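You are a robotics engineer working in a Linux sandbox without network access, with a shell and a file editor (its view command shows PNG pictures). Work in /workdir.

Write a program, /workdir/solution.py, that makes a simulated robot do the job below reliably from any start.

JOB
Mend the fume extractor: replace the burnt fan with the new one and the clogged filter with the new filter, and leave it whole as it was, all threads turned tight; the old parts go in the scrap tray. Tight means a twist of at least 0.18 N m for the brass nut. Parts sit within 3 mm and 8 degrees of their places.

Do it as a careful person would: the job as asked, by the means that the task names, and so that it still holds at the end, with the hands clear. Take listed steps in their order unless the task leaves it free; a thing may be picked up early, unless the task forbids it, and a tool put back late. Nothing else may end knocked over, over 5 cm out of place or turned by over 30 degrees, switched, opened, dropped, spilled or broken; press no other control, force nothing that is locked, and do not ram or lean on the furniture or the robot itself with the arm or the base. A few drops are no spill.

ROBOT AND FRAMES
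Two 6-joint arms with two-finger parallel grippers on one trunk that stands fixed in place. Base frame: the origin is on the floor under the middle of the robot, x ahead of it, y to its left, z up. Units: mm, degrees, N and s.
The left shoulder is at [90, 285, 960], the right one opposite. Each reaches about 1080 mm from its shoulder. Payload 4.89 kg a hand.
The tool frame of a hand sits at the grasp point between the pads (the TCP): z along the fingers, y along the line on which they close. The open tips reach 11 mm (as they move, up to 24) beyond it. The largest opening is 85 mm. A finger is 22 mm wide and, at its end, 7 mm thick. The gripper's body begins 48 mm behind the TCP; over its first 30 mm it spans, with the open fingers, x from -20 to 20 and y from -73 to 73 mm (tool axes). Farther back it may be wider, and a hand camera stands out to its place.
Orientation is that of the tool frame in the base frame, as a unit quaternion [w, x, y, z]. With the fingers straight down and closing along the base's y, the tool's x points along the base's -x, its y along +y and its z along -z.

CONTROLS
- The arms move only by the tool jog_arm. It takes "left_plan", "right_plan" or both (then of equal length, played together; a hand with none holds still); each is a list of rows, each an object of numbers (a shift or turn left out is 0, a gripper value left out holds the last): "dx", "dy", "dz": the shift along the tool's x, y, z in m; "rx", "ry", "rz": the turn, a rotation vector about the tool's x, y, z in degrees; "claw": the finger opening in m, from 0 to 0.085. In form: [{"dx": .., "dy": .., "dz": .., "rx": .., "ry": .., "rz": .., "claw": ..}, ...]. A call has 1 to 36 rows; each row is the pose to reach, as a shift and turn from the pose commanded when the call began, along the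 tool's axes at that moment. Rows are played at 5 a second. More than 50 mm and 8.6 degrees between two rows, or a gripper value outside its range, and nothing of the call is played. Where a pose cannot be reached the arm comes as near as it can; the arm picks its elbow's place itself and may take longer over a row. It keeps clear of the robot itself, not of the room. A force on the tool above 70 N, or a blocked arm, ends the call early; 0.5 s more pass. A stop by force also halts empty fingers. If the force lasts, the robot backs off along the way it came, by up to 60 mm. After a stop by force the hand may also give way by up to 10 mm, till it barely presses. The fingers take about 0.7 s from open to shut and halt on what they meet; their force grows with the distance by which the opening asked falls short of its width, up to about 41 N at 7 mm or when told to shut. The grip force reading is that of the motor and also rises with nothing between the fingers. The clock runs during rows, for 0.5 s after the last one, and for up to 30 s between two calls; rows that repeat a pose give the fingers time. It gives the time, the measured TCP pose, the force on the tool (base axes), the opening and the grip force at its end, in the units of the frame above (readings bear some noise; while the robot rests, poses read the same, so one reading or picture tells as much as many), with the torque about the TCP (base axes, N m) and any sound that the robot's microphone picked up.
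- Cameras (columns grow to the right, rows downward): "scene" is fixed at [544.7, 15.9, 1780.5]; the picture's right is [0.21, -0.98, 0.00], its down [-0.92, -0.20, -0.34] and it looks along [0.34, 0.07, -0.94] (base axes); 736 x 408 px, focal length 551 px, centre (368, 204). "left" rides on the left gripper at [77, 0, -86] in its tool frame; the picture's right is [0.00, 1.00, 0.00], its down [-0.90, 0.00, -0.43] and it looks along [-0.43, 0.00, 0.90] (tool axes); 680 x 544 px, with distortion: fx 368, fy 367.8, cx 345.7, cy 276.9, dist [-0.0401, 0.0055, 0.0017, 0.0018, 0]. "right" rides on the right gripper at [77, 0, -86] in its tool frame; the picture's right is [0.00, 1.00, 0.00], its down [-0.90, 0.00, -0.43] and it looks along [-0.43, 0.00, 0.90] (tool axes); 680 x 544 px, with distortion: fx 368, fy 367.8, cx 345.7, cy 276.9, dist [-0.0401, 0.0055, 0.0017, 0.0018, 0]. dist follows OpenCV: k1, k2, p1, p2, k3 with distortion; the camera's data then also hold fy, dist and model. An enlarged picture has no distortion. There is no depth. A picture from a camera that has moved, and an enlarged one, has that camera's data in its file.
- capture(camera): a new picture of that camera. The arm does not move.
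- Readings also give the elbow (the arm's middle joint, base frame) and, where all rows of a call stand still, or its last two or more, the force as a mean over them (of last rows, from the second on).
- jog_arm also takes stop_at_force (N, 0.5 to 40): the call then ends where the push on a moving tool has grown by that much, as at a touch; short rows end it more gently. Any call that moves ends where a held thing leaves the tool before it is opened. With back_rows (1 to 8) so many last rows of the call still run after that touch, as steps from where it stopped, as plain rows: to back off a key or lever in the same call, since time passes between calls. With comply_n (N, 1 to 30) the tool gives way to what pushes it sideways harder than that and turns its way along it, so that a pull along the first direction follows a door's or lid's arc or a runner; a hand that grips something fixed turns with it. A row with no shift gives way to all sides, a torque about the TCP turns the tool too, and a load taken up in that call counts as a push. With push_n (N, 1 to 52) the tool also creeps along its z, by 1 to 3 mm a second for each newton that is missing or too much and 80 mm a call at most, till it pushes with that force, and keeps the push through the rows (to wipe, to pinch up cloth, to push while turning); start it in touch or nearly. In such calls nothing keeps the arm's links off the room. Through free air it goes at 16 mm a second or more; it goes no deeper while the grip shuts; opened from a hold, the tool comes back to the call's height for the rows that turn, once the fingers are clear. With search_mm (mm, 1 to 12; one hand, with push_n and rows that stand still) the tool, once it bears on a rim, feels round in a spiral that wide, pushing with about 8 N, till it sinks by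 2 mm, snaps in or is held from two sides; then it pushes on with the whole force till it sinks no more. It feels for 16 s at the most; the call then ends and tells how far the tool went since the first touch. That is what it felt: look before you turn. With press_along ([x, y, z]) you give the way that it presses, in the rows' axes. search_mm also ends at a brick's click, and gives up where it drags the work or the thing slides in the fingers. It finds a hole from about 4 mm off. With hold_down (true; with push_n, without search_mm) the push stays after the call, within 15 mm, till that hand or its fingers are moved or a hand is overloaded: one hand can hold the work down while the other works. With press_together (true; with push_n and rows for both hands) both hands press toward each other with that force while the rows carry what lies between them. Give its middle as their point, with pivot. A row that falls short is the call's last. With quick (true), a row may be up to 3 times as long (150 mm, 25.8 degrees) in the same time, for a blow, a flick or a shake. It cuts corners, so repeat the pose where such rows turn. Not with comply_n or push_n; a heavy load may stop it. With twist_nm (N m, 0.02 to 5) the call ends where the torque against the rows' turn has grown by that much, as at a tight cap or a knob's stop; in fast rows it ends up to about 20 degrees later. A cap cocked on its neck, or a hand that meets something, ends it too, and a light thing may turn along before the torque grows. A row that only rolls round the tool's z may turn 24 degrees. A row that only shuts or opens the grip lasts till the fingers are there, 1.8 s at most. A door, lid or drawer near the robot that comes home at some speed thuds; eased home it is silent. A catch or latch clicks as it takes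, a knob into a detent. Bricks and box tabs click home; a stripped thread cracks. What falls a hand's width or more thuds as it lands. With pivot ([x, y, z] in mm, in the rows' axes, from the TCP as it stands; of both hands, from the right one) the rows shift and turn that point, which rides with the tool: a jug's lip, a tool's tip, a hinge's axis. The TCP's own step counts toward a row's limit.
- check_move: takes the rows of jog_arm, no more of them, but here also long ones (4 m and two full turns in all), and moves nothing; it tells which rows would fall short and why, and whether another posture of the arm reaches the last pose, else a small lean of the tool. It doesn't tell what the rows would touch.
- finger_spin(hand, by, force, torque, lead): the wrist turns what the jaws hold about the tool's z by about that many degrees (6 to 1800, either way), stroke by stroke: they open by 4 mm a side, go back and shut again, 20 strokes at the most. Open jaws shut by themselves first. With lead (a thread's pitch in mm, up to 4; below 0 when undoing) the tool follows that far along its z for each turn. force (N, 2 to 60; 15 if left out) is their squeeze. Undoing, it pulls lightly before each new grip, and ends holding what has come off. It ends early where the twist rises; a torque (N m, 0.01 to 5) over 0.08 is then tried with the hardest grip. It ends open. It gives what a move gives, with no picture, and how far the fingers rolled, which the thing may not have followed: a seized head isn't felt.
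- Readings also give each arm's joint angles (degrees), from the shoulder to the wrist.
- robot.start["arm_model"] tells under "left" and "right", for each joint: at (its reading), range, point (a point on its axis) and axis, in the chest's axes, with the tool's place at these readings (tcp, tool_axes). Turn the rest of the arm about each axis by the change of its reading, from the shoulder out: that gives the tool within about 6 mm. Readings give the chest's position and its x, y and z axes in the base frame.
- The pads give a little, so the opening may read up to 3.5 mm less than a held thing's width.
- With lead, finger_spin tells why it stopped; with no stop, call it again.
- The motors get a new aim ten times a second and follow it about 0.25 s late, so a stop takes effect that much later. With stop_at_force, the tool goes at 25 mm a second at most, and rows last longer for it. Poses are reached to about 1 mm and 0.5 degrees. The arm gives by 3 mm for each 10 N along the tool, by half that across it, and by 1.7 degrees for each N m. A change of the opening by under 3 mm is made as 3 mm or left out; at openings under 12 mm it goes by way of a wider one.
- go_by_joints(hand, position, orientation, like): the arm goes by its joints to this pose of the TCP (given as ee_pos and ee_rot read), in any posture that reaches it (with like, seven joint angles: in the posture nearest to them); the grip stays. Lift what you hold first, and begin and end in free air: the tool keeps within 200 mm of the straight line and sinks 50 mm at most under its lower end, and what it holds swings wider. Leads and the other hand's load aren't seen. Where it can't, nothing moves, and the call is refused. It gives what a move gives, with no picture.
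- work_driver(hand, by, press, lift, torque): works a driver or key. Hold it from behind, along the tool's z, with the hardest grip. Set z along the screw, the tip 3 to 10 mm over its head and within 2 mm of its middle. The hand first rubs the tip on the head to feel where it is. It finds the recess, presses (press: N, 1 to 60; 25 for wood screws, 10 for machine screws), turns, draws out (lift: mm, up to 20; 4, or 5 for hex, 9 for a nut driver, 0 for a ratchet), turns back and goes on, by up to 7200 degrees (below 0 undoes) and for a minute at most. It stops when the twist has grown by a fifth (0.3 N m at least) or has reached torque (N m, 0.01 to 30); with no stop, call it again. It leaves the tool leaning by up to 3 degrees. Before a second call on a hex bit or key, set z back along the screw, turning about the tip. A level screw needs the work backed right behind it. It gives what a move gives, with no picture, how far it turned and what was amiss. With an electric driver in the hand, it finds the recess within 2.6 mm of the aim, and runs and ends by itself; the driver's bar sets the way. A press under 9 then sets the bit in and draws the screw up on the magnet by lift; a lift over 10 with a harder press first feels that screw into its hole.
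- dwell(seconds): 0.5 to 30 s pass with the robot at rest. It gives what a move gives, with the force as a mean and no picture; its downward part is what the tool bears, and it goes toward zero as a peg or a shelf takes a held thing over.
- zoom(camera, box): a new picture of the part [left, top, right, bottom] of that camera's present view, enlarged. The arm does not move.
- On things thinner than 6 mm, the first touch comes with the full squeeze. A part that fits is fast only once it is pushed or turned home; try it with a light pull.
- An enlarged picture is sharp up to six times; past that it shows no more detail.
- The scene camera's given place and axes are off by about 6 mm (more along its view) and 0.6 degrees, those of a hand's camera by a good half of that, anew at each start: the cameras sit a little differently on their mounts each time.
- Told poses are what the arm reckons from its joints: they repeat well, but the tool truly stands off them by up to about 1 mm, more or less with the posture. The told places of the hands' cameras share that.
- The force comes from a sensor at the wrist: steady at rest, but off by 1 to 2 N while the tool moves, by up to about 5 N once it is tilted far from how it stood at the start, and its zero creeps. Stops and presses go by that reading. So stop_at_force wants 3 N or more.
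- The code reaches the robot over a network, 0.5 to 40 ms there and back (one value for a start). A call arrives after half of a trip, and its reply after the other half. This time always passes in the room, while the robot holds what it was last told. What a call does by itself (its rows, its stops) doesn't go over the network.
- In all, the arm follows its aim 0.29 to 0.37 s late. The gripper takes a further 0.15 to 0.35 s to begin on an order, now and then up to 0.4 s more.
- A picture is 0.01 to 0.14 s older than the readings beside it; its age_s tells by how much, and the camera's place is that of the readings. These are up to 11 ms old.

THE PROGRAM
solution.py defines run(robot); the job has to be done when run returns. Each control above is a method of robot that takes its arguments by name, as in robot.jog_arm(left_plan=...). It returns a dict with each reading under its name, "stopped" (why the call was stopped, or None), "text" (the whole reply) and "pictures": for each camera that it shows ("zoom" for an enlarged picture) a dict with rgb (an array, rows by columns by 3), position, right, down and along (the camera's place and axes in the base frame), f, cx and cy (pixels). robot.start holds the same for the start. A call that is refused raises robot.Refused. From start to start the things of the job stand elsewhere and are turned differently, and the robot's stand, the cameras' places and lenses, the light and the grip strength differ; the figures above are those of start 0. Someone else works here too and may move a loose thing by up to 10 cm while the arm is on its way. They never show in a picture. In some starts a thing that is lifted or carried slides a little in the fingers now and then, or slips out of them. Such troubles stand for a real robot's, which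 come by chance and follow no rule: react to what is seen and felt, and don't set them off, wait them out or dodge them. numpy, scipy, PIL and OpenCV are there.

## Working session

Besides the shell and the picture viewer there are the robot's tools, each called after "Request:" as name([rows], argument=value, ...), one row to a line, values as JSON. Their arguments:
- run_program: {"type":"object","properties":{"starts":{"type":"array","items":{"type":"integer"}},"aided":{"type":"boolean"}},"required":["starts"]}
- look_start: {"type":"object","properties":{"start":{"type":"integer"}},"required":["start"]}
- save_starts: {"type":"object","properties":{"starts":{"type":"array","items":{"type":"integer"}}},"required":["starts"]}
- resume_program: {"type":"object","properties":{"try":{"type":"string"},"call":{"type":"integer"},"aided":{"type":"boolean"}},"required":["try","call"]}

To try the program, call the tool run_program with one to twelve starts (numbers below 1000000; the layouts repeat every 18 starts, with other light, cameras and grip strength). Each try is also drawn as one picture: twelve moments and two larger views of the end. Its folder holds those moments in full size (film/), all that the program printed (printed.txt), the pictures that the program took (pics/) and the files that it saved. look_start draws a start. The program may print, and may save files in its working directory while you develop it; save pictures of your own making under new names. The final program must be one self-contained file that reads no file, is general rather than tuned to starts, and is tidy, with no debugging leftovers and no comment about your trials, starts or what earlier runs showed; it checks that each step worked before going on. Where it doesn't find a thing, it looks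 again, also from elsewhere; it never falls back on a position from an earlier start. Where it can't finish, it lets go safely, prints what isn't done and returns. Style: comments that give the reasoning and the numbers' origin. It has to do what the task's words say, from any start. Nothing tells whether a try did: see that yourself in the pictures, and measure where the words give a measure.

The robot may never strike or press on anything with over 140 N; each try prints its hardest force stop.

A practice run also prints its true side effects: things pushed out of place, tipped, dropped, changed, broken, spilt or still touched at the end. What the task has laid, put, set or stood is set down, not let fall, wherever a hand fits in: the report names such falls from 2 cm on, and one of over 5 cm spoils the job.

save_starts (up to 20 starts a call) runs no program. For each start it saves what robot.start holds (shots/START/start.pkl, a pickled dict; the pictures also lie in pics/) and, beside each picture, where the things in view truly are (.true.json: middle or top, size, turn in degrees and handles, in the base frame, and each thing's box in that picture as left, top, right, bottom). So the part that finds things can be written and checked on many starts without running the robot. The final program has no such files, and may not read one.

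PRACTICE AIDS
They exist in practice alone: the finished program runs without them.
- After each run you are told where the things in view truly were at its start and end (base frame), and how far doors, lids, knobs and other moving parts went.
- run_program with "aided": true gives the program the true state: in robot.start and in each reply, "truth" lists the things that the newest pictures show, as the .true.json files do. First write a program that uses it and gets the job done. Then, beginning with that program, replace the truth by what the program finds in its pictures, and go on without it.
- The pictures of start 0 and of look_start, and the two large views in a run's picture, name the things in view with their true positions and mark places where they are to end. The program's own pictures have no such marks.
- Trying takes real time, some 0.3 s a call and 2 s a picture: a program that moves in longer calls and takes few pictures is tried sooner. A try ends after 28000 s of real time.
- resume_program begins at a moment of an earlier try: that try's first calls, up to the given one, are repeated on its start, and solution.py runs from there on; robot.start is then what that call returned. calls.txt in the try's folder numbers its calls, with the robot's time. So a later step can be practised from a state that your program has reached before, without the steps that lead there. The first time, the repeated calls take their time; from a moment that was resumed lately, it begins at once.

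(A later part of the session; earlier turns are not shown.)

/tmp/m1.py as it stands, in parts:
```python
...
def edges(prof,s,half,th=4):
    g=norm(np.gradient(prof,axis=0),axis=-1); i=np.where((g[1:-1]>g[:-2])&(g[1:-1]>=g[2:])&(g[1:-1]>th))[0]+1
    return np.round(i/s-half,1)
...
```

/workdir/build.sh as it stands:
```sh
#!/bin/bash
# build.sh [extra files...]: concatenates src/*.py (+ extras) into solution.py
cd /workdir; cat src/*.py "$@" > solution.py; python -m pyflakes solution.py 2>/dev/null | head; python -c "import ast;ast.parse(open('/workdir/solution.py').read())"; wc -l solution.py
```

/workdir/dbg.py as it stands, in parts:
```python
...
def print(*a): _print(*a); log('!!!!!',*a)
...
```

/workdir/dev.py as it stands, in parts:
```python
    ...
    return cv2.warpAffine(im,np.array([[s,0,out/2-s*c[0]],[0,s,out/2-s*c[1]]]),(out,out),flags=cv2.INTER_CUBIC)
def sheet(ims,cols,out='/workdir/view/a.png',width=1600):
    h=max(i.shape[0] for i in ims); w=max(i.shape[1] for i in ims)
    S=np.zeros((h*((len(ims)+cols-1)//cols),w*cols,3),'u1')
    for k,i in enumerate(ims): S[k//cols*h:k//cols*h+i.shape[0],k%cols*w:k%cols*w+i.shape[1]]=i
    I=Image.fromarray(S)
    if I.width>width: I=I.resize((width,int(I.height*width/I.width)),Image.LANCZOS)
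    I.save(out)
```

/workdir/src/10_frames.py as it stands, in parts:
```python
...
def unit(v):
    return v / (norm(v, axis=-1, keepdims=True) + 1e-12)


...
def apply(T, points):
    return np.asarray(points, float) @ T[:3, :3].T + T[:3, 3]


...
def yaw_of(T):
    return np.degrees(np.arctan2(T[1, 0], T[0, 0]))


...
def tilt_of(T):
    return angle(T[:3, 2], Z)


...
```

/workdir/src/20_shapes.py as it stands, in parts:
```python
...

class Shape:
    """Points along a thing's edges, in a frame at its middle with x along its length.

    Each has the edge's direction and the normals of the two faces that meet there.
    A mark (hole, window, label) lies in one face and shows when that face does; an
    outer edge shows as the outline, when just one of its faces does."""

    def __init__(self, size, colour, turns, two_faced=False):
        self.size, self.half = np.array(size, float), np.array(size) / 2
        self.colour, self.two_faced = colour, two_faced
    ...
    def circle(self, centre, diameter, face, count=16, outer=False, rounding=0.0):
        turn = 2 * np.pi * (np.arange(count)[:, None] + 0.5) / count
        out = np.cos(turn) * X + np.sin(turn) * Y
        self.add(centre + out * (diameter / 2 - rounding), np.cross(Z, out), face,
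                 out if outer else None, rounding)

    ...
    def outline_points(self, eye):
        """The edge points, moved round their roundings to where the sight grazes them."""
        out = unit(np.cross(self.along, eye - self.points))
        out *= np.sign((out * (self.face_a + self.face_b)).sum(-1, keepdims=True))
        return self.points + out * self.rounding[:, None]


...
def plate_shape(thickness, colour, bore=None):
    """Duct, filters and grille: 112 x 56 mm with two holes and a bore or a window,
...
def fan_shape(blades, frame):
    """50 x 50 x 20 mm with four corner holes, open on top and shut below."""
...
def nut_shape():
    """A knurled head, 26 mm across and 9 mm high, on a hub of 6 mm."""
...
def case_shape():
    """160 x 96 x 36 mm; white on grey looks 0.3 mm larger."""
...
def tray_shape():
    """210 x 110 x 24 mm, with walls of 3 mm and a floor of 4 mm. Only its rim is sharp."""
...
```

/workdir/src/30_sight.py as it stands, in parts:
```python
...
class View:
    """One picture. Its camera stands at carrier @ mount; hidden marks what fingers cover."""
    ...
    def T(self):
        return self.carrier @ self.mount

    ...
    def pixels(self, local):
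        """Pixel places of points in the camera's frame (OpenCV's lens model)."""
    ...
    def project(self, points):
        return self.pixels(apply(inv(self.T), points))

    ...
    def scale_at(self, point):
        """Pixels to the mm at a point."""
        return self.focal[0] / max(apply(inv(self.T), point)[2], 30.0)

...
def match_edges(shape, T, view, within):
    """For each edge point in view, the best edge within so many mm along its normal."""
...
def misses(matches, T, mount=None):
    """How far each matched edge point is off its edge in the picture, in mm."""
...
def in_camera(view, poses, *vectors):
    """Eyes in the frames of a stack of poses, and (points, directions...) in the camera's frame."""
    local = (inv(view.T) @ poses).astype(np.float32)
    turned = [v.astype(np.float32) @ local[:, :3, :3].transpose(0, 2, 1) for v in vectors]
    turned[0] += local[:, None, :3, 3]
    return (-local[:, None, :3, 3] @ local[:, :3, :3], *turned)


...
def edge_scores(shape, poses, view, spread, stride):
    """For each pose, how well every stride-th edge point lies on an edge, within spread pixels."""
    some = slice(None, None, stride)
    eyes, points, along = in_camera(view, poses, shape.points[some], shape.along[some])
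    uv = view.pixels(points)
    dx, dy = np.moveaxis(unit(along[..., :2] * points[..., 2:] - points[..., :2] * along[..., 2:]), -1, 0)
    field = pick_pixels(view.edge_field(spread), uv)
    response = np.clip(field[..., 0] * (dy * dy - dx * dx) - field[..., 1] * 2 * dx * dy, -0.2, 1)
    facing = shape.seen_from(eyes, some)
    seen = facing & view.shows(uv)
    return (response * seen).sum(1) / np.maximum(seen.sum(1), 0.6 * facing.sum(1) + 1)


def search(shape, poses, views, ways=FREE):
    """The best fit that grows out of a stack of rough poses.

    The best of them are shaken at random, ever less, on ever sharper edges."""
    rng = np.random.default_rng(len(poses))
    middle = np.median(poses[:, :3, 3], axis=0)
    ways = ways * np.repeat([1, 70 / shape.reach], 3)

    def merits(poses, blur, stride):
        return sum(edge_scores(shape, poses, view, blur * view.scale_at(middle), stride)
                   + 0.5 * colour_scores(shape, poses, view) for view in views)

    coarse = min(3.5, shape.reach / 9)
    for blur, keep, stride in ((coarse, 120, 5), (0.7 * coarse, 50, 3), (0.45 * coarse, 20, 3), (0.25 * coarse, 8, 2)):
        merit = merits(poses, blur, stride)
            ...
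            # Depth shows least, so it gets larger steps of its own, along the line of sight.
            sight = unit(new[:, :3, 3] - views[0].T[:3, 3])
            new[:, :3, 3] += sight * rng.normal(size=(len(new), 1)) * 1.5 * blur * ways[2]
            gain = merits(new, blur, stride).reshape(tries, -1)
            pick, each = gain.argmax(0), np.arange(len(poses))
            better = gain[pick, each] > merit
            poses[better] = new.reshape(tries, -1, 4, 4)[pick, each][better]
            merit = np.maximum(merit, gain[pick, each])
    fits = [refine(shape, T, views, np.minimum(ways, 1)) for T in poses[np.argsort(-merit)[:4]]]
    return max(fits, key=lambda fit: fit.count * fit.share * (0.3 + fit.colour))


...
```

Request:
run_program(starts=[5])

```text
start 5: the program crashed; ended at 961 s after 478 calls; force stops 0; side effects: fx nut1 is still touched; picture: runs/019_start5/film.png
truly, at the start (base frame, mm): new fan middle [616.0, 80.0, 772.0], turned 22.0 degrees; fan duct middle [717.0, 0.0, 825.0], turned -90.0 degrees; new filter middle [613.0, 246.0, 770.0], turned 124.0 degrees; intake grille middle [717.0, 0.0, 853.0], turned -90.0 degrees; brass nut middle [717.0, 45.0, 866.0], turned -90.0 degrees; brass nut middle [717.0, -45.0, 866.0], turned -90.0 degrees; burnt fan middle [717.0, 0.0, 808.0], turned -90.0 degrees; clogged filter middle [717.0, 0.0, 840.0], turned -90.0 degrees; scrap top [737.0, -270.0, 766.0], turned -90.0 degrees; blue press top middle [681.0, -493.0, 850.0], turned to 0.0 degrees (shut 0.0, open 20.0); extractor case middle [717.0, 0.0, 816.0], turned -90.0 degrees; gel bottle cap middle [681.0, -493.0, 836.0], turned 154.0 degrees; project board middle [682.0, 0.0, 756.0], turned -90.0 degrees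; scrap tray middle [737.0, -270.0, 774.0], turned -90.0 degrees
truly, at the end (base frame, mm): new fan middle [616.0, 80.0, 772.0], turned 22.0 degrees; fan duct middle [717.0, 0.0, 825.0], turned -90.0 degrees; new filter middle [613.0, 246.0, 770.0], turned 124.0 degrees; intake grille middle [717.0, 0.0, 853.0], turned -90.0 degrees; brass nut middle [717.0, 45.0, 866.0], turned -90.0 degrees; brass nut middle [717.0, -45.0, 866.0], turned -90.0 degrees; burnt fan middle [717.0, 0.0, 808.0], turned -90.0 degrees; clogged filter middle [717.0, 0.0, 840.0], turned -90.0 degrees; scrap top [737.0, -270.0, 766.0], turned -90.0 degrees; extractor case middle [717.0, 0.0, 816.0], turned -90.0 degrees; project board middle [682.0, 0.0, 756.0], turned -90.0 degrees; rechargeable battery middle [837.0, 179.0, 778.0], turned 95.0 degrees; rechargeable battery middle [873.0, 179.0, 778.0], turned -16.0 degrees; battery rack middle [855.0, 215.0, 761.0], turned -90.0 degrees; rechargeable battery middle [837.0, 251.0, 778.0], turned 21.0 degrees; rechargeable battery middle [873.0, 251.0, 778.0], turned -90.0 degrees
truly, parts that move: blue press top turns from 0 (shut) to 20 (open) degrees: 0 at the start, 0 to 0 on the way, 0 at the end; test button slides from 0 (shut) to 2 (open) mm: -0 at the start, -0 to -0 on the way, -0 at the end; battery charger lid turns from 0 (shut) to 125 (open) degrees: -0 at the start, -0 to -0 on the way, -0 at the end
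Trying again: the case is not where it was.
Trying again: the case is not where it was.
Trying again: the case is not where it was.
Trying again: the case is not where it was.
Trying again: the case is not where it was.
Trying again: the case is not where it was.
Trying again: the case is not where it was.
Trying again: the case is not where it was.
Trying again: the first nut is not where it was.
Trying again: the first nut is not where it was.
Trying again: the first nut is not where it was.
Trying again: the first nut catches as it is lifted.
Traceback (most recent call last):
  File "solution.py", line 1603, in run
    job.insist(step)
    ~~~~~~~~~~^^^^^^
  File "solution.py", line 1570, in insist
    raise GiveUp("the step failed twelve times")
<run_path>.GiveUp: the step failed twelve times
```

```bash
cd /workdir && grep -n "=====" runs/019_start5/log.txt; sed -n '/=====/,$p' runs/019_start5/log.txt | cut -c1-200 | head -120
```

```text
46:===== take off the first nut
===== take off the first nut
   #42 track white 160 [713.    5.3 780.2] y89.1 t0.0 s0.30 n26 c1.00 BAD | from [717.4   0.5 780.2]
!!!!! Trying again: the case is not where it was.
141s r recover [717.6  46.  942.8] w 38.0 F [0.3, -0.1, -0.6]  
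   #43 spot white 160 [713.   -0.9 796.2] y-90.1 t0.0 s0.34 n54 c0.62 BAD | from [657.4 -52.6 780.2]
   #44 spot white 160 [861.6 231.8 768.9] y90.0 t0.0 s0.57 n45 c0.80  | from [790.8 161.1 780.2]
   #45 confirm white 160 [853.9 237.4 752.6] y89.6 t40.7 s0.24 n77 c0.68 BAD | from [861.6 231.8 768.9]
   #46 spot white 160 [716.9   7.9 798.5] y-90.2 t0.0 s0.38 n60 c0.77 BAD | from [493.7 -22.1 780.2]
   #47 spot white 160 [708.7  -9.  834.1] y90.0 t0.0 s0.92 n145 c0.94  | from [ 633.1 -180.6  780.2]
   #48 confirm white 160 [718.5  -3.6 779.2] y90.1 t7.8 s0.68 n129 c1.00  | from [708.7  -9.  834.1]
   #49 track white 160 [722.    5.7 779.4] y89.6 t0.0 s0.34 n32 c0.91 BAD | from [717.1  -3.9 779.4]
!!!!! Trying again: the case is not where it was.
202s r recover [716.2  41.8 942.3] w 38.0 F [0.0, 0.0, -0.1]  
   #50 spot white 160 [864.7 240.  756.6] y-89.9 t0.0 s0.46 n32 c0.86 BAD | from [ 530.8 -201.2  780.2]
   #51 spot white 160 [716.2  -5.5 765.2] y89.4 t0.0 s0.34 n53 c0.64 BAD | from [517.1  33.  780.2]
   #52 spot white 160 [718.   10.5 798.2] y90.1 t0.0 s0.56 n88 c0.59  | from [623.2  26.7 780.2]
   #53 confirm white 160 [713.6   0.9 786.3] y91.1 t10.8 s0.36 n71 c1.00 BAD | from [718.   10.5 798.2]
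   #54 spot white 160 [702.6  -9.7 837.4] y-90.0 t0.0 s0.85 n135 c0.73  | from [816.8 183.9 780.2]
   #55 confirm white 160 [717.8  -0.5 788.6] y-90.5 t11.0 s0.54 n113 c1.00 BAD | from [702.6  -9.7 837.4]
   #56 spot white 160 [716.2   0.1 798.9] y90.1 t0.0 s0.49 n72 c0.86 BAD | from [ 552.6 -117.4  780.2]
   #57 spot white 160 [715.2   5.1 807.6] y90.1 t0.0 s0.36 n43 c0.95 BAD | from [546.6 -38.8 780.2]
   #58 spot white 160 [715.7 -10.  793.9] y90.2 t0.0 s0.78 n98 c0.81  | from [ 575.2 -368.6  780.2]
   #59 confirm white 160 [719.1  -1.  793.7] y90.6 t5.7 s0.39 n75 c1.00 BAD | from [715.7 -10.  793.9]
   #60 spot white 160 [709.   19.5 792.8] y-91.3 t0.0 s0.52 n51 c0.82 BAD | from [421.6 282.3 780.2]
   #61 confirm white 160 [714.1   0.2 789. ] y-90.5 t5.5 s0.54 n95 c1.00 BAD | from [709.   19.5 792.8]
   #62 track white 160 [713.7  -3.9 787. ] y88.2 t0.0 s0.34 n22 c0.86 BAD | from [714.8   0.3 787. ]
!!!!! Trying again: the case is not where it was.
285s l recover [715.1  45.2 949.8] w 38.4 F [0.0, -0.1, -0.5]  
   #63 spot white 160 [715.4  -2.  803.9] y89.3 t0.0 s0.30 n44 c0.52 BAD | from [617.9  -4.  780.2]
   #64 spot white 160 [717.7  11.3 799.8] y-90.6 t0.0 s0.49 n77 c0.59 BAD | from [479.1 -86.3 780.2]
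   #65 spot white 160 [771.2   3.4 799.8] y-90.7 t0.0 s0.42 n66 c0.54 BAD | from [544.1 -43.4 780.2]
   #66 spot white 160 [702.7  -9.6 837. ] y90.0 t0.0 s0.85 n135 c0.73  | from [ 589.2 -260.5  780.2]
   #67 confirm white 160 [718.4  -5.9 779.8] y90.0 t6.6 s0.65 n123 c1.00  | from [702.7  -9.6 837. ]
   #68 track white 160 [722.6   4.6 780.6] y90.4 t0.0 s0.34 n32 c0.92 BAD | from [717.3  -4.4 780.6]
!!!!! Trying again: the case is not where it was.
324s r recover [716.2  41.  943.2] w 38.0 F [-0.2, 0.5, -0.4]  
   #69 spot white 160 [855.8 242.9 773.6] y-89.6 t0.0 s0.48 n31 c0.88 BAD | from [529.3 -42.8 780.2]
   #70 spot white 160 [754.2  -3.3 775. ] y89.5 t0.0 s0.35 n55 c0.38 BAD | from [625.3 -15.4 780.2]
   #71 spot white 160 [718.4   5.8 798.6] y90.1 t0.0 s0.47 n75 c0.54 BAD | from [647.6 -77.8 780.2]
   #72 spot white 160 [708.6  -1.  802.7] y89.9 t0.0 s0.87 n137 c0.75  | from [ 615.9 -235.3  780.2]
   #73 spot white 160 [711.8  -2.3 793.8] y-89.8 t0.0 s0.46 n72 c0.63 BAD | from [500.2 -47.5 780.2]
   #74 spot white 160 [720.3   2.9 764. ] y-89.7 t0.0 s0.51 n43 c0.79 BAD | from [464.8 421.  780.2]
   #75 confirm white 160 [714.5  -4.1 775.1] y-89.6 t13.5 s0.35 n64 c1.00 BAD | from [720.3   2.9 764. ]
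   #76 spot white 160 [720.2 -10.  794.4] y-89.9 t0.0 s0.65 n83 c0.84  | from [449.7 258.3 780.2]
   #77 confirm white 160 [717.5  -3.7 789.2] y-90.1 t10.6 s0.48 n93 c1.00 BAD | from [720.2 -10.  794.4]
   #78 spot white 160 [708.7  21.7 795.9] y88.7 t0.0 s0.49 n46 c0.76 BAD | from [480.2 245.  780.2]
   #79 spot white 160 [705.8 -32.5 808.3] y90.3 t0.0 s0.60 n41 c0.80  | from [ 794.6 -103.3  780.2]
   #80 confirm white 160 [712.1   0.  788.5] y90.1 t3.6 s0.53 n95 c1.00 BAD | from [705.8 -32.5 808.3]
   #81 spot white 160 [719.9   5.6 808.9] y-89.7 t0.0 s0.27 n34 c0.70 BAD | from [639.6 -86.1 780.2]
   #82 spot white 160 [716.1  13.2 796.6] y89.4 t0.0 s0.63 n86 c0.72  | from [689.5  28.6 780.2]
   #83 confirm white 160 [713.    0.1 786.5] y89.6 t3.4 s0.54 n97 c1.00 BAD | from [716.1  13.2 796.6]
   #84 track white 160 [712.9  -1.5 784.1] y89.8 t0.0 s0.38 n24 c0.86 BAD | from [713.7   0.3 784.1]
!!!!! Trying again: the case is not where it was.
426s l recover [713.9  45.8 946.9] w 38.4 F [0.0, -0.2, -0.5]  
   #85 spot white 160 [713.7  -1.4 810.2] y-90.2 t0.0 s0.25 n37 c0.52 BAD | from [626.8  76.3 780.2]
   #86 spot white 160 [499.8 -48.6 752.3] y89.4 t0.0 s0.53 n72 c0.94 BAD | from [ 501.4 -104.8  780.2]
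   #87 confirm white 160 [484.9 -59.8 791.4] y89.6 t1.1 s0.29 n86 c0.26 BAD | from [499.8 -48.6 752.3]
   #88 spot white 160 [769.5   1.6 792.5] y89.2 t0.0 s0.50 n79 c0.65 BAD | from [613.2 -96.7 780.2]
   #89 spot white 160 [718.6  -0.4 800.7] y89.7 t0.0 s0.81 n128 c0.94  | from [ 796.6 -386.8  780.2]
   #90 confirm white 160 [718.1   1.3 787.1] y90.2 t4.6 s0.77 n171 c1.00  | from [718.6  -0.4 800.7]
   #91 track white 160 [721.6   2.4 787.1] y90.6 t4.6 s0.29 n28 c1.00 BAD | from [718.1   1.3 787.1]
!!!!! Trying again: the case is not where it was.
475s r recover [710.3  47.2 949.7] w 38.0 F [0.4, 0.0, -0.3]  
   #92 spot white 160 [855.3 240.1 778.1] y-89.4 t0.0 s0.36 n24 c0.87 BAD | from [ 591.1 -181.7  780.2]
   #93 spot white 160 [753.1 -38.3 737.2] y-179.9 t0.0 s0.49 n78 c0.56 BAD | from [608.1 -15.8 780.2]
   #94 spot white 160 [717.9   6.4 794.5] y-89.8 t0.0 s0.55 n87 c0.64  | from [640.2  72.5 780.2]
   #95 confirm white 160 [714.1   5.2 792.6] y-89.9 t9.1 s0.33 n82 c1.00 BAD | from [717.9   6.4 794.5]
   #96 spot white 160 [702.5  -9.7 837.9] y89.9 t0.0 s0.84 n132 c0.73  | from [ 493.9 -173.1  780.2]
   #97 confirm white 160 [718.2  -1.9 790.7] y89.9 t9.6 s0.62 n136 c1.00  | from [702.5  -9.7 837.9]
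   #98 track white 160 [721.2   2.4 790.7] y89.9 t9.6 s0.37 n35 c0.75 BAD | from [718.2  -1.9 790.7]
!!!!! Trying again: the case is not where it was.
520s r recover [703.4  40.6 953.1] w 37.6 F [-0.3, 0.5, -0.5]  
   #99 spot white 160 [864.4 236.7 759.7] y-89.7 t0.0 s0.44 n32 c0.86 BAD | from [671.3 -53.3 780.2]
   #100 spot white 160 [754.4 -37.4 740.6] y0.1 t0.0 s0.49 n78 c0.48 BAD | from [619.7  10.9 780.2]
   #101 spot white 160 [718.3   9.4 797.2] y90.2 t0.0 s0.52 n82 c0.62 BAD | from [480.  -10.6 780.2]
   #102 confirm white 160 [714.2  -3.3 806.1] y89.1 t30.3 s0.25 n67 c0.96 BAD | from [718.3   9.4 797.2]
   #103 spot white 160 [708.3  -1.1 804.1] y90.2 t0.0 s0.77 n121 c0.76  | from [ 680.  -380.6  780.2]
   #104 confirm white 160 [718.4  -3.4 781.4] y90.1 t6.4 s0.63 n147 c1.00  | from [708.3  -1.1 804.1]
   #105 track white 160 [722.4   4.  781.2] y90.0 t0.0 s0.35 n33 c0.92 BAD | from [717.3  -3.5 781.2]
!!!!! Trying again: the case is not where it was.
565s r recover [716.4  42.1 943.8] w 38.0 F [-0.3, 0.0, -0.8]  
   #106 spot white 160 [855.9 242.7 774.4] y90.2 t0.0 s0.28 n18 c0.90 BAD | from [691.  -30.2 780.2]
   #107 spot white 160 [753.2 -36.7 743.1] y-179.8 t0.0 s0.51 n80 c0.48 BAD | from [643.2 -56.4 780.2]
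   #108 confirm white 160 [736.6 -38.3 740.8] y-178.9 t10.7 s0.32 n75 c0.58 BAD | from [753.2 -36.7 743.1]
   #109 spot white 160 [718.5 -11.4 799.6] y-90.9 t0.0 s0.39 n61 c0.70 BAD | from [ 541.1 -111.2  780.2]
   #110 spot white 160 [720.2   1.5 795. ] y89.8 t0.0 s0.65 n103 c0.93  | from [ 833.  -406.4  780.2]
   #111 confirm white 160 [717.1   1.4 793.1] y89.4 t2.0 s0.50 n95 c1.00 BAD | from [720.2   1.5 795. ]
   #112 spot white 160 [715.9   1.9 799.4] y89.4 t0.0 s0.47 n69 c0.84 BAD | from [695.3 -81.3 780.2]
   #113 spot white 160 [717.8  11.2 794.5] y-90.9 t0.0 s0.67 n90 c0.84  | from [460.7  74.  780.2]
   #114 confirm white 160 [721.4   4.3 785.1] y-90.6 t3.3 s0.36 n69 c1.00 BAD | from [717.8  11.2 794.5]
   #115 spot white 160 [716.8  -3.1 780.3] y88.6 t0.0 s0.59 n48 c0.69  | from [817.5 -49.4 780.2]
   #116 confirm white 160 [712.5   2.5 789. ] y88.7 t6.8 s0.46 n87 c1.00 BAD | from [716.8  -3.1 780.3]
   #117 spot white 160 [499.3 175.6 770.7] y-90.6 t0.0 s0.59 n94 c1.00  | from [458.2 143.6 780.2]
   #118 confirm white 160 [505.6 163.2 744.5] y-90.7 t18.6 s0.32 n102 c0.21 BAD | from [499.3 175.6 770.7]
   #119 spot white 160 [679.3 -55.9 800.5] y-0.1 t0.0 s0.50 n39 c0.77 BAD | from [787.  -84.6 780.2]
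   #120 spot white 160 [690.4 -28.9 782.4] y0.6 t0.0 s0.64 n54 c0.76  | from [794.2  28.  780.2]
   #121 confirm white 160 [705.5 -34.5 786. ] y6.5 t37.6 s0.20 n44 c0.99 BAD | from [690.4 -28.9 782.4]
   #122 spot white 160 [722.1  16.1 798.2] y89.3 t0.0 s0.47 n66 c0.72 BAD | from [770.3 220.7 780.2]
   #123 spot white 160 [721.8  -9.2 792.5] y90.0 t0.0 s0.51 n67 c0.65 BAD | from [693.8 -51.  780.2]
   #124 confirm white 160 [714.1   1.2 790.8] y90.1 t0.6 s0.55 n122 c1.00 BAD | from [721.8  -9.2 792.5]
   #125 track white 160 [717.5   4.9 788.4] y90.2 t0.0 s0.63 n61 c1.00  | from [714.9   1.  788.4]
   #126 track yellow 26 [711.9  54.  882.6] y90.2 t0.0 s0.32 n23 c1.00 BAD | from [717.4  49.9 873.9]
!!!!! Trying again: the first nut is not where it was.
702s r recover [714.   46.8 951.5] w 38.4 F [0.0, 0.0, -0.2]  
   #127 spot yellow 26 [813.7 114.2 784. ] y-151.8 t0.0 s0.19 n14 c0.11 BAD | from [838.9 113.8 769.7]
   #128 spot yellow 26 [806.2 102.5 779.9] y103.8 t65.9 s0.54 n25 c0.00 BAD | from [835.5 120.8 768.3]
   #129 spot yellow 26 [ 795.3 -173.7  804.1] y-171.2 t64.2 s0.69 n33 c0.72 BAD | from [768.8 -80.9 869.8]
   #130 spot yellow 26 [820.4 242.6 803.7] y136.6 t15.2 s0.57 n20 c0.00 BAD | from [ 801.  -145.2  805.9]
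   #131 spot yellow 26 [ 779.9 -160.9  815. ] y83.2 t65.6 s0.96 n46 c0.00 BAD | from [ 824.1 -192.7  764.5]
   #132 spot yellow 26 [ 799.4 -199.9  773.1] y83.8 t63.2 s0.85 n41 c0.00 BAD | from [ 828.8 -202.1  763.8]
   #133 spot yellow 26 [ 777.1 -102.7  870.1] y44.4 t146.8 s0.29 n28 c0.75 BAD | from [ 840.4 -193.8  769.9]
   #134 spot yellow 26 [737.7 126.5 759.5] y50.6 t0.0 s0.26 n19 c0.92 BAD | from [734.6 122.3 769.7]
   #135 spot yellow 26 [733.4 113.5 779.5] y-125.9 t28.7 s0.38 n27 c1.00 BAD | from [731.3 129.1 768.3]
   #136 spot yellow 26 [714.2  35.5 878.6] y102.9 t5.0 s0.44 n32 c1.00 BAD | from [702.8  40.2 869.8]
   #137 spot yellow 26 [714.   35.9 878.2] y87.7 t4.7 s0.44 n32 c1.00 BAD | from [711.7  91.3 805.9]
   #138 spot yellow 26 [712.5  34.2 881.5] y104.9 t6.9 s0.40 n29 c1.00 BAD | from [717.8 127.9 764.5]
   #139 spot yellow 26 [715.   39.8 878.4] y110.4 t82.6 s0.39 n28 c0.75 BAD | from [719.8 131.8 763.8]
   #140 spot yellow 26 [715.   39.8 879.7] y2.9 t169.4 s0.43 n41 c1.00 BAD | from [736.  116.9 769.9]
   #141 spot yellow 26 [642.8 -70.7 758.8] y-110.6 t0.0 s0.19 n14 c0.85 BAD | from [867.9 130.3 769.7]
   #142 spot yellow 26 [658.6 -69.4 776. ] y68.8 t46.0 s0.36 n26 c1.00 BAD | from [864.7 137.1 768.3]
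```

```bash
cd /workdir && ls runs/019_start5 | head -30; cat > js.py <<'E'
import sys,cv2,numpy as np,glob
# js.py run n1 n2 ... -> view/a.png
run=glob.glob('runs/'+sys.argv[1]+'*')[0]
ims=[cv2.imread(f'{run}/s{int(n):03d}.jpg') for n in sys.argv[2:]]
tiles=[]
for n,im in zip(sys.argv[2:],ims):
    for k in range(0,im.shape[1]-100,680):
        t=np.zeros((544,680,3),'u1'); p=im[:,k:k+680]; t[:p.shape[0],:p.shape[1]]=p
        cv2.putText(t,n,(5,25),0,.8,(0,255,255),2); tiles.append(t)
c=2 if len(tiles)<=4 else 3
while len(tiles)%c and len(tiles)>1: tiles.append(np.zeros_like(tiles[0]))
c=min(c,len(tiles))
cv2.imwrite('view/a.png',np.vstack([np.hstack(tiles[i:i+c]) for i in range(0,len(tiles),c)]))
E
python js.py 019 42 43 48
```

```text
calls.txt
film
film.png
log.txt
pics
printed.txt
s001.jpg
s002.jpg
s003.jpg
s004.jpg
s005.jpg
s006.jpg
s007.jpg
s008.jpg
s009.jpg
s010.jpg
s011.jpg
s012.jpg
s013.jpg
s014.jpg
s015.jpg
s016.jpg
s017.jpg
s018.jpg
s019.jpg
s020.jpg
s021.jpg
s022.jpg
s023.jpg
s024.jpg
```

View /workdir/view/a.png

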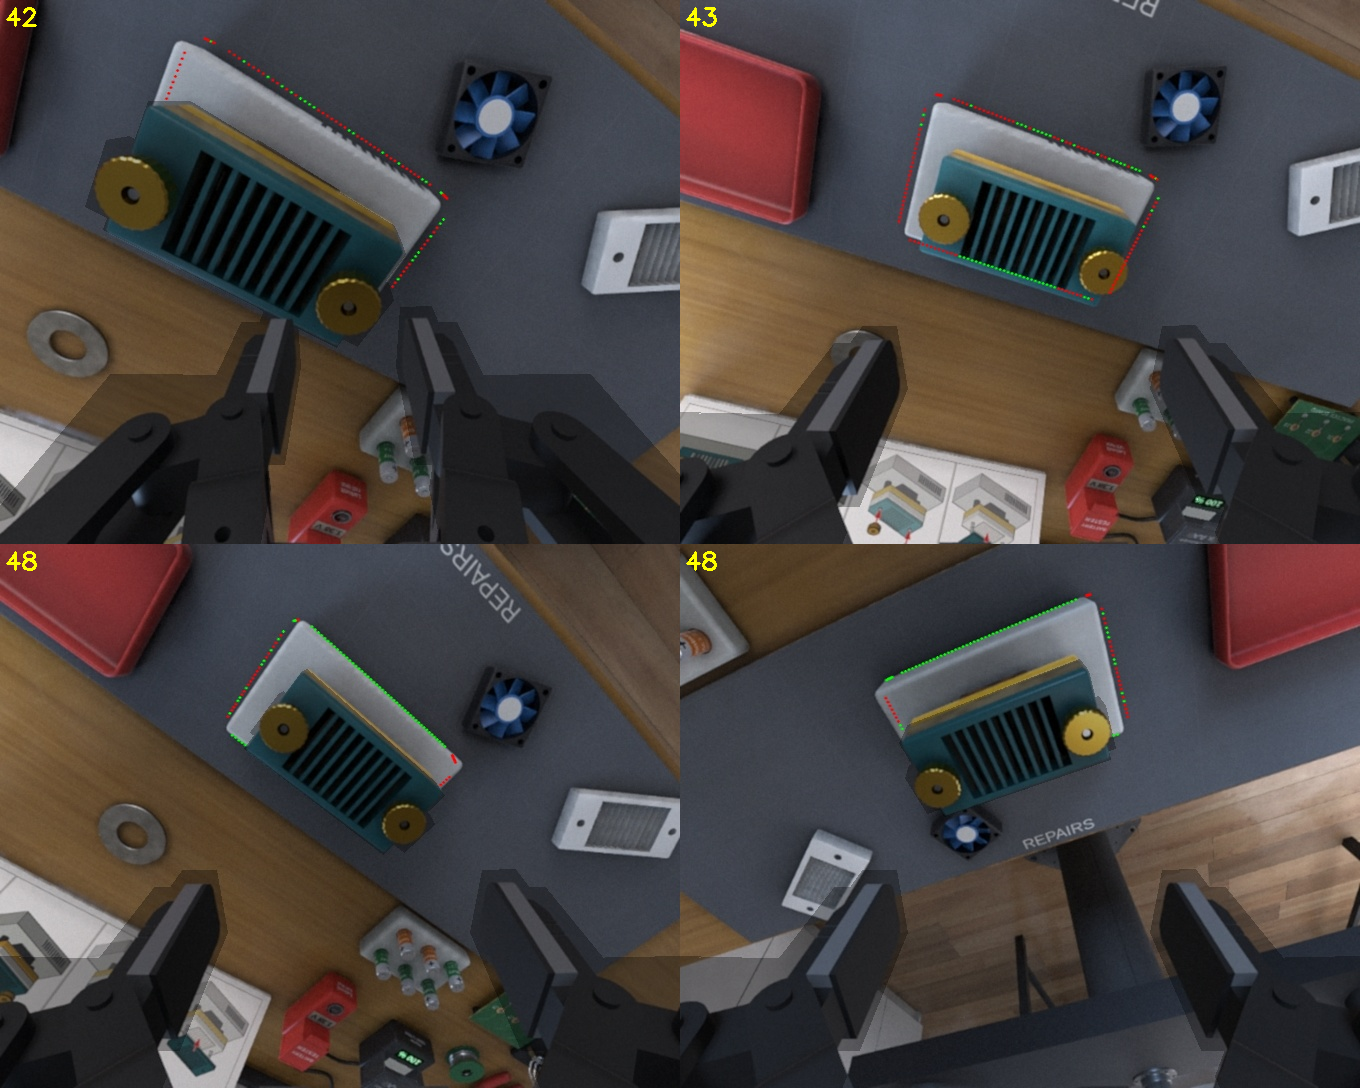

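```bash
cd /workdir && python - <<'E'
s=open('src/30_sight.py').read()
s=s.replace("""    eyes, points, along = in_camera(view, poses, shape.points[some], shape.along[some])
    uv = view.pixels(points)
""","""    outward = (shape.face_a + shape.face_b) * shape.rounding[:, None]
    eyes, points, along, outward = in_camera(view, poses, shape.points[some], shape.along[some], outward[some])
    uv = view.pixels(points + grazing(points, along, outward) * shape.rounding[some, None].astype(np.float32))
""")
open('src/30_sight.py','w').write(s)
s=open('src/20_shapes.py').read()
s=s.replace("""        out = unit(np.cross(self.along, eye - self.points))
        out *= np.sign((out * (self.face_a + self.face_b)).sum(-1, keepdims=True))
        return self.points + out * self.rounding[:, None]
""","""        return self.points + grazing(self.points - eye, self.along, self.face_a + self.face_b) * self.rounding[:, None]
""")
s=s.replace('''class Shape:
''','''def grazing(sight, along, outward):
    """The direction from a rounded edge's axis to where a line of sight grazes it."""
    out = unit(np.cross(along, sight))
    return out * np.sign((out * outward).sum(-1, keepdims=True))


class Shape:
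''',1)
open('src/20_shapes.py','w').write(s)
s=open('src/30_sight.py').read()
s=s.replace("""    outward = (shape.face_a + shape.face_b) * shape.rounding[:, None]
    eyes, points, along, outward = in_camera(view, poses, shape.points[some], shape.along[some], outward[some])
""","""    eyes, points, along, outward = in_camera(view, poses, shape.points[some], shape.along[some],
                                             (shape.face_a + shape.face_b)[some])
""")
open('src/30_sight.py','w').write(s)
E
cat dev.py; cat > redo.py <<'E'
# redo.py run n... : repeat saved searches with the present code, draw to view/a.png
import sys,glob,pickle,time
for f in sorted(glob.glob('/workdir/src/*.py')): exec(open(f).read())
np.set_printoptions(precision=1,suppress=True,linewidth=200)
def shape_of(colour,size):
    for sh in (case_shape(),fan_shape('brown','brown'),fan_shape('blue','black'),plate_shape(14,'yellow',43.7),plate_shape(16,'tan'),plate_shape(16,'white'),plate_shape(10,'teal'),nut_shape(),tray_shape()):
        if sh.colour==colour and abs(sh.size[0]-size[0])<2: return sh
def load(run,n):
    run=glob.glob('/workdir/runs/'+run+'*')[0]
    colour,size,poses,vs,ways=pickle.load(open(f'{run}/s{int(n):03d}.pkl','rb'))
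    views=[]
    for d in vs:
        v=View.__new__(View); v.__dict__.update(d); v.image=v.image.astype('f4'); v.hidden=v.hidden.astype('f4'); v.cache={}; views.append(v)
    return shape_of(colour,size),poses,views,ways
def overlay(shape,T,v,k=1):
    im=v.image.astype('u1').copy(); im[v.hidden>0]=im[v.hidden>0]*0.7
    im=cv2.resize(im,None,fx=k,fy=k,interpolation=cv2.INTER_CUBIC)
    if T is not None:
        m=match_edges(shape,T,v,.4); uv=(v.project(apply(T,m.points))+.5)*k-.5; ok=m.found&(np.abs(misses([m],T))<max(0.3,.6/v.scale_at(T[:3,3])))
        for p,o in zip(uv,ok): cv2.circle(im,(int(p[0]*16),int(p[1]*16)),14,(0,255,0) if o else (255,0,0),-1,cv2.LINE_AA,4)
    return im
def brief(T): return 'None' if T is None else '%s y%.1f t%.1f'%(T[:3,3],yaw_of(T),tilt_of(T))
def sheet(tiles):
    c=min(len(tiles),2 if len(tiles)<=4 else 3)
    while len(tiles)%c: tiles.append(np.zeros_like(tiles[0]))
    cv2.imwrite('/workdir/view/a.png',np.vstack([np.hstack(tiles[i:i+c]) for i in range(0,len(tiles),c)])[...,::-1])
if __name__=='__main__':
    tiles=[]
    for n in sys.argv[2:]:
        shape,poses,views,ways=load(sys.argv[1],n); t0=time.time()
        fit=search(shape,poses,views,ways); print(n,shape.colour,brief(fit.T),'s%.2f n%d c%.2f'%fit[1:],'%.2fs'%(time.time()-t0),'from',brief(poses[0]))
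        tiles+=[overlay(shape,fit.T,v) for v in views]
    sheet(tiles)
E
ls runs/019_start5/*.pkl | wc -l; python redo.py 019 42 49 53 126; sed -n '/=====/,$p' runs/019_start5/log.txt | cut -c1-250 | tail -42
```

```text
import pickle,glob,sys,time,os
from PIL import Image
for f in sorted(glob.glob('/workdir/src/*.py')): exec(compile(open(f).read(),f,'exec'))
np.set_printoptions(precision=2,suppress=True,linewidth=200)
def load(f,mount=None):
    d=pickle.load(open(glob.glob(f)[0],'rb')); pic=d['pic']; p,R=d['pose']
    C=camera_pose(pic); car=C@inv(NOMINAL); car[:3,3]=p
    v=View(pic,car,inv(car)@C if mount is None else mount)
    return v.covering([apply(car,box_points(np.subtract(a,1.5),np.add(b,1.5),999)) for a,b in finger_boxes(d.get('w',50))])
NOMINAL=np.eye(4); NOMINAL[:3,:3]=np.array([[0,1,0],[-.9017,0,-.4325],[-.4325,0,.9017]]).T; NOMINAL[:3,:3]=Rotation.from_matrix(NOMINAL[:3,:3]).as_matrix(); NOMINAL[:3,3]=77,0,-86
def unpack(d):
    v=View.__new__(View); v.__dict__.update(d); v.image=v.image.astype('f4'); v.hidden=v.hidden.astype('f4'); v.cache={}; return v
def data(f):
    d=pickle.load(open(f,'rb')); d['views']=[(s,t,unpack(v)) for s,t,v in d['views']]; d['truth']=list(d['truth'].values()); return d
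def true(d,name,k=0):
    t=[t for t in d['truth'] if t['name']==name][k]; return pose(t['centre'],t['yaw']*Z)
DATA=sorted(glob.glob('/workdir/runs/01[25]_*/data.pkl'))
def draw(shape,T,view,tol=0.4,im=None):
    if im is None: im=view.image.astype('u1').copy(); im[view.hidden>0]//=2
    m=match_edges(shape,T,view,tol); uv=view.project(apply(T,m.points)); ok=m.found&(np.abs(misses([m],T))<max(0.3,.7/view.scale_at(T[:3,3])))
    for p,o in zip(uv,ok): cv2.circle(im,(int(p[0]*16),int(p[1]*16)),16,(0,255,0) if o else (255,0,0),-1,cv2.LINE_AA,4)
    return im
def crop(im,view,T,size,out=330):
    c=view.project(T[:3,3]); r=size/2*view.scale_at(T[:3,3]); s=out/2/r
    return cv2.warpAffine(im,np.array([[s,0,out/2-s*c[0]],[0,s,out/2-s*c[1]]]),(out,out),flags=cv2.INTER_CUBIC)
def sheet(ims,cols,out='/workdir/view/a.png',width=1600):
    h=max(i.shape[0] for i in ims); w=max(i.shape[1] for i in ims)
    S=np.zeros((h*((len(ims)+cols-1)//cols),w*cols,3),'u1')
    for k,i in enumerate(ims): S[k//cols*h:k//cols*h+i.shape[0],k%cols*w:k%cols*w+i.shape[1]]=i
    I=Image.fromarray(S)
    if I.width>width: I=I.resize((width,int(I.height*width/I.width)),Image.LANCZOS)
    I.save(out)
44
42 white [717.5   0.4 780.2] y90.2 t0.0 s0.84 n70 c1.00 0.41s from [717.4   0.5 780.2] y89.5 t0.0
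49 white [717.4   0.6 779.4] y90.2 t0.0 s0.92 n85 c1.00 0.40s from [717.1  -3.9 779.4] y90.2 t0.0
53 white [717.4   0.2 780.8] y90.2 t1.0 s0.99 n216 c1.00 0.82s from [718.   10.5 798.2] y90.1 t0.0
126 yellow [716.2  47.1 869.5] y90.2 t0.0 s0.83 n60 c1.00 0.29s from [717.4  49.9 873.9] y90.2 t0.0
   #206 spot yellow 26 [719.4  26.8 760.9] y125.2 t105.5 s0.67 n32 c0.91 BAD | from [699.9   2.1 763.8]
   #207 spot yellow 26 [714.2  42.4 878.1] y-107.6 t171.8 s0.42 n40 c1.00 BAD | from [714.5  -5.5 769.9]
   #208 confirm yellow 26 [717.6  45.7 865.2] y-101.0 t4.2 s0.72 n103 c1.00  | from [716.4  44.3 867.7]
  plan first nut cost 27.3 left 38 lean 0 1.7s
   #209 track yellow 26 [717.   45.5 865.3] y106.0 t0.0 s0.74 n53 c1.00  | from [717.4  45.4 865.3]
   #210 track yellow 26 [713.   52.4 880.6] y97.5 t7.7 s0.35 n25 c1.00 BAD | from [717.   45.5 865.3]
919s l creep [716.2  45.6 919.9] w 37.6 F [0.3, -0.2, -0.3]  
921s l creep [716.2  45.5 904.4] w 37.6 F [0.4, -0.1, -0.7]  
922s l creep [716.9  45.4 897.9] w 37.6 F [0.3, 0.0, -0.8]  
924s l creep [717.5  46.1 893.9] w 37.6 F [0.2, -0.2, -0.8]  
925s l straddle [716.7  45.2 891.9] w 37.6 F [0.1, -0.3, -0.9]  
   #211 track yellow 26 [718.4  42.2 865.3] y98.0 t0.0 s0.26 n19 c1.00 BAD | from [717.   45.5 865.3]
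!!!!! Trying again: the first nut is not where it was.
927s l recover [716.8  45.2 917.5] w 37.6 F [0.0, -0.1, -1.0]  
   #212 spot yellow 26 [826.  103.8 766.5] y-78.9 t0.0 s0.15 n11 c0.02 BAD | from [868.2  90.7 769.7]
   #213 spot yellow 26 [874.7 164.3 757.7] y34.9 t99.0 s0.77 n37 c0.00 BAD | from [879.6  86.6 765.8]
   #214 spot yellow 26 [878.1 146.2 792.5] y-65.0 t54.9 s0.30 n14 c0.76 BAD | from [781.7 109.1 869.8]
   #215 spot yellow 26 [860.9 139.9 834.9] y15.8 t7.7 s0.22 n16 c0.31 BAD | from [810.6 113.7 805.9]
   #216 spot yellow 26 [869.8 144.6 806. ] y79.1 t54.0 s0.19 n9 c0.65 BAD | from [831.2 116.3 764.5]
   #217 spot yellow 26 [877.6 164.2 764.9] y7.3 t98.6 s0.62 n30 c0.00 BAD | from [835.6 114.9 763.8]
   #218 spot yellow 26 [842.5 136.  865.1] y27.9 t158.8 s0.24 n23 c0.58 BAD | from [847.8 109.3 769.9]
   #219 spot yellow 26 [813.7 118.1 777.6] y134.3 t0.0 s0.32 n23 c0.75 BAD | from [557.8  53.7 769.7]
   #220 spot yellow 26 [824.3 136.6 762.1] y-162.3 t50.6 s0.71 n34 c0.50 BAD | from [554.9  60.6 768.3]
   #221 spot yellow 26 [719.1  48.2 861.3] y83.2 t16.7 s0.51 n37 c1.00 BAD | from [761.4 -59.7 869.8]
   #222 spot yellow 26 [712.9 -44.2 880.2] y-125.7 t17.5 s0.39 n28 c1.00 BAD | from [801.6 -53.6 805.9]
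   #223 spot yellow 26 [718.6  47.2 862.9] y113.3 t10.5 s0.54 n39 c1.00 BAD | from [830.4 -49.9 764.5]
   #224 spot yellow 26 [716.9  43.1 873.2] y-23.0 t76.6 s0.49 n35 c0.90 BAD | from [836.1 -51.2 763.8]
   #225 spot yellow 26 [717.4  44.2 872.2] y-1.3 t177.3 s0.48 n46 c1.00 BAD | from [846.  -57.1 769.9]
   #226 confirm yellow 26 [716.9  45.  865.5] y111.3 t8.4 s0.49 n71 c1.00 BAD | from [718.6  47.2 862.9]
  plan first nut cost 25.5 left 38 lean 0 1.2s
   #227 track yellow 26 [716.8  45.6 866. ] y90.3 t0.0 s0.78 n56 c1.00  | from [717.4  45.6 866. ]
   #228 track yellow 26 [714.3  52.9 884.7] y103.0 t13.9 s0.44 n32 c1.00 BAD | from [716.8  45.6 866. ]
952s l creep [715.9  45.3 920.7] w 38.4 F [0.2, 0.2, -0.4]  
954s l creep [716.4  45.8 904.6] w 38.4 F [0.2, -0.1, -0.5]  
956s l creep [716.7  45.6 899.2] w 38.4 F [0.0, 0.1, -0.8]  
957s l creep [716.9  45.8 894.6] w 38.4 F [0.4, -0.2, -0.8]  
958s l straddle [716.9  45.6 892.4] w 38.4 F [0.4, -0.2, -0.8]  
   #229 track yellow 26 [717.   45.4 866. ] y106.3 t0.0 s0.90 n65 c1.00  | from [716.8  45.6 866. ]
   #230 track yellow 26 [715.   48.3 872.5] y84.6 t6.4 s0.49 n35 c1.00 BAD | from [717.   45.4 866. ]
960s l grip [717.   45.7 892.6] w 26.0 F [0.7, 0.3, -0.4]  
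961s l lift [716.9  45.8 892.6] w 26.0 F [-0.5, 0.2, -0.6] stopped in row 3 (left hand): the force on the tool changed  
!!!!! Trying again: the first nut catches as it is lifted.
```

```bash
cd /workdir && python - <<'E'
s=open('src/30_sight.py').read()
s=s.replace("""    middle = np.median(poses[:, :3, 3], axis=0)
    ways = ways * np.repeat""","""    first, middle = poses[0], np.median(poses[:, :3, 3], axis=0)
    ways = ways * np.repeat""")
s=s.replace("for T in poses[np.argsort(-merit)[:4]]]","for T in [first, *poses[np.argsort(-merit)[:4]]]]")
s=s.replace('''    """The best fit that grows out of a stack of rough poses.

    The best of them are shaken at random, ever less, on ever sharper edges."""''','''    """The best fit that grows out of a stack of rough poses.

    The best of them are shaken at random, ever less, on ever sharper edges.
    The first, which is the expected pose where there is one, always stays in the race."""''')
open('src/30_sight.py','w').write(s)
E
./build.sh dbg.py
```

```text
1659 solution.py
```

Request:
run_program(starts=[5])

```text
start 5: the program ran to its end; ended at 1398 s after 435 calls; force stops 0; side effects: none; picture: runs/020_start5/film.png
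truly, at the start (base frame, mm): new fan middle [616.0, 80.0, 772.0], turned 22.0 degrees; fan duct middle [717.0, 0.0, 825.0], turned -90.0 degrees; new filter middle [613.0, 246.0, 770.0], turned 124.0 degrees; intake grille middle [717.0, 0.0, 853.0], turned -90.0 degrees; brass nut middle [717.0, 45.0, 866.0], turned -90.0 degrees; brass nut middle [717.0, -45.0, 866.0], turned -90.0 degrees; burnt fan middle [717.0, 0.0, 808.0], turned -90.0 degrees; clogged filter middle [717.0, 0.0, 840.0], turned -90.0 degrees; scrap top [737.0, -270.0, 766.0], turned -90.0 degrees; blue press top middle [681.0, -493.0, 850.0], turned to 0.0 degrees (shut 0.0, open 20.0); extractor case middle [717.0, 0.0, 816.0], turned -90.0 degrees; gel bottle cap middle [681.0, -493.0, 836.0], turned 154.0 degrees; project board middle [682.0, 0.0, 756.0], turned -90.0 degrees; scrap tray middle [737.0, -270.0, 774.0], turned -90.0 degrees
truly, at the end (base frame, mm): new fan middle [716.0, -1.0, 808.0], turned 0.0 degrees; fan duct middle [716.0, -1.0, 825.0], turned -90.0 degrees; new filter middle [716.0, -1.0, 840.0], turned 90.0 degrees; intake grille middle [716.0, -1.0, 853.0], turned -90.0 degrees; brass nut middle [716.0, 44.0, 866.0], turned -119.0 degrees; brass nut middle [716.0, -46.0, 866.0], turned -14.0 degrees; burnt fan middle [736.0, -225.0, 776.0], turned -90.0 degrees; clogged filter middle [736.0, -309.0, 774.0], turned -90.0 degrees; scrap top [737.0, -270.0, 766.0], turned -90.0 degrees; blue press top middle [681.0, -493.0, 850.0], turned to 0.0 degrees (shut 0.0, open 20.0); gel bottle cap middle [681.0, -493.0, 836.0], turned 154.0 degrees; hand gel bottle middle [681.0, -493.0, 794.0], turned 154.0 degrees
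truly, parts that move: blue press top turns from 0 (shut) to 20 (open) degrees: 0 at the start, 0 to 0 on the way, 0 at the end
```

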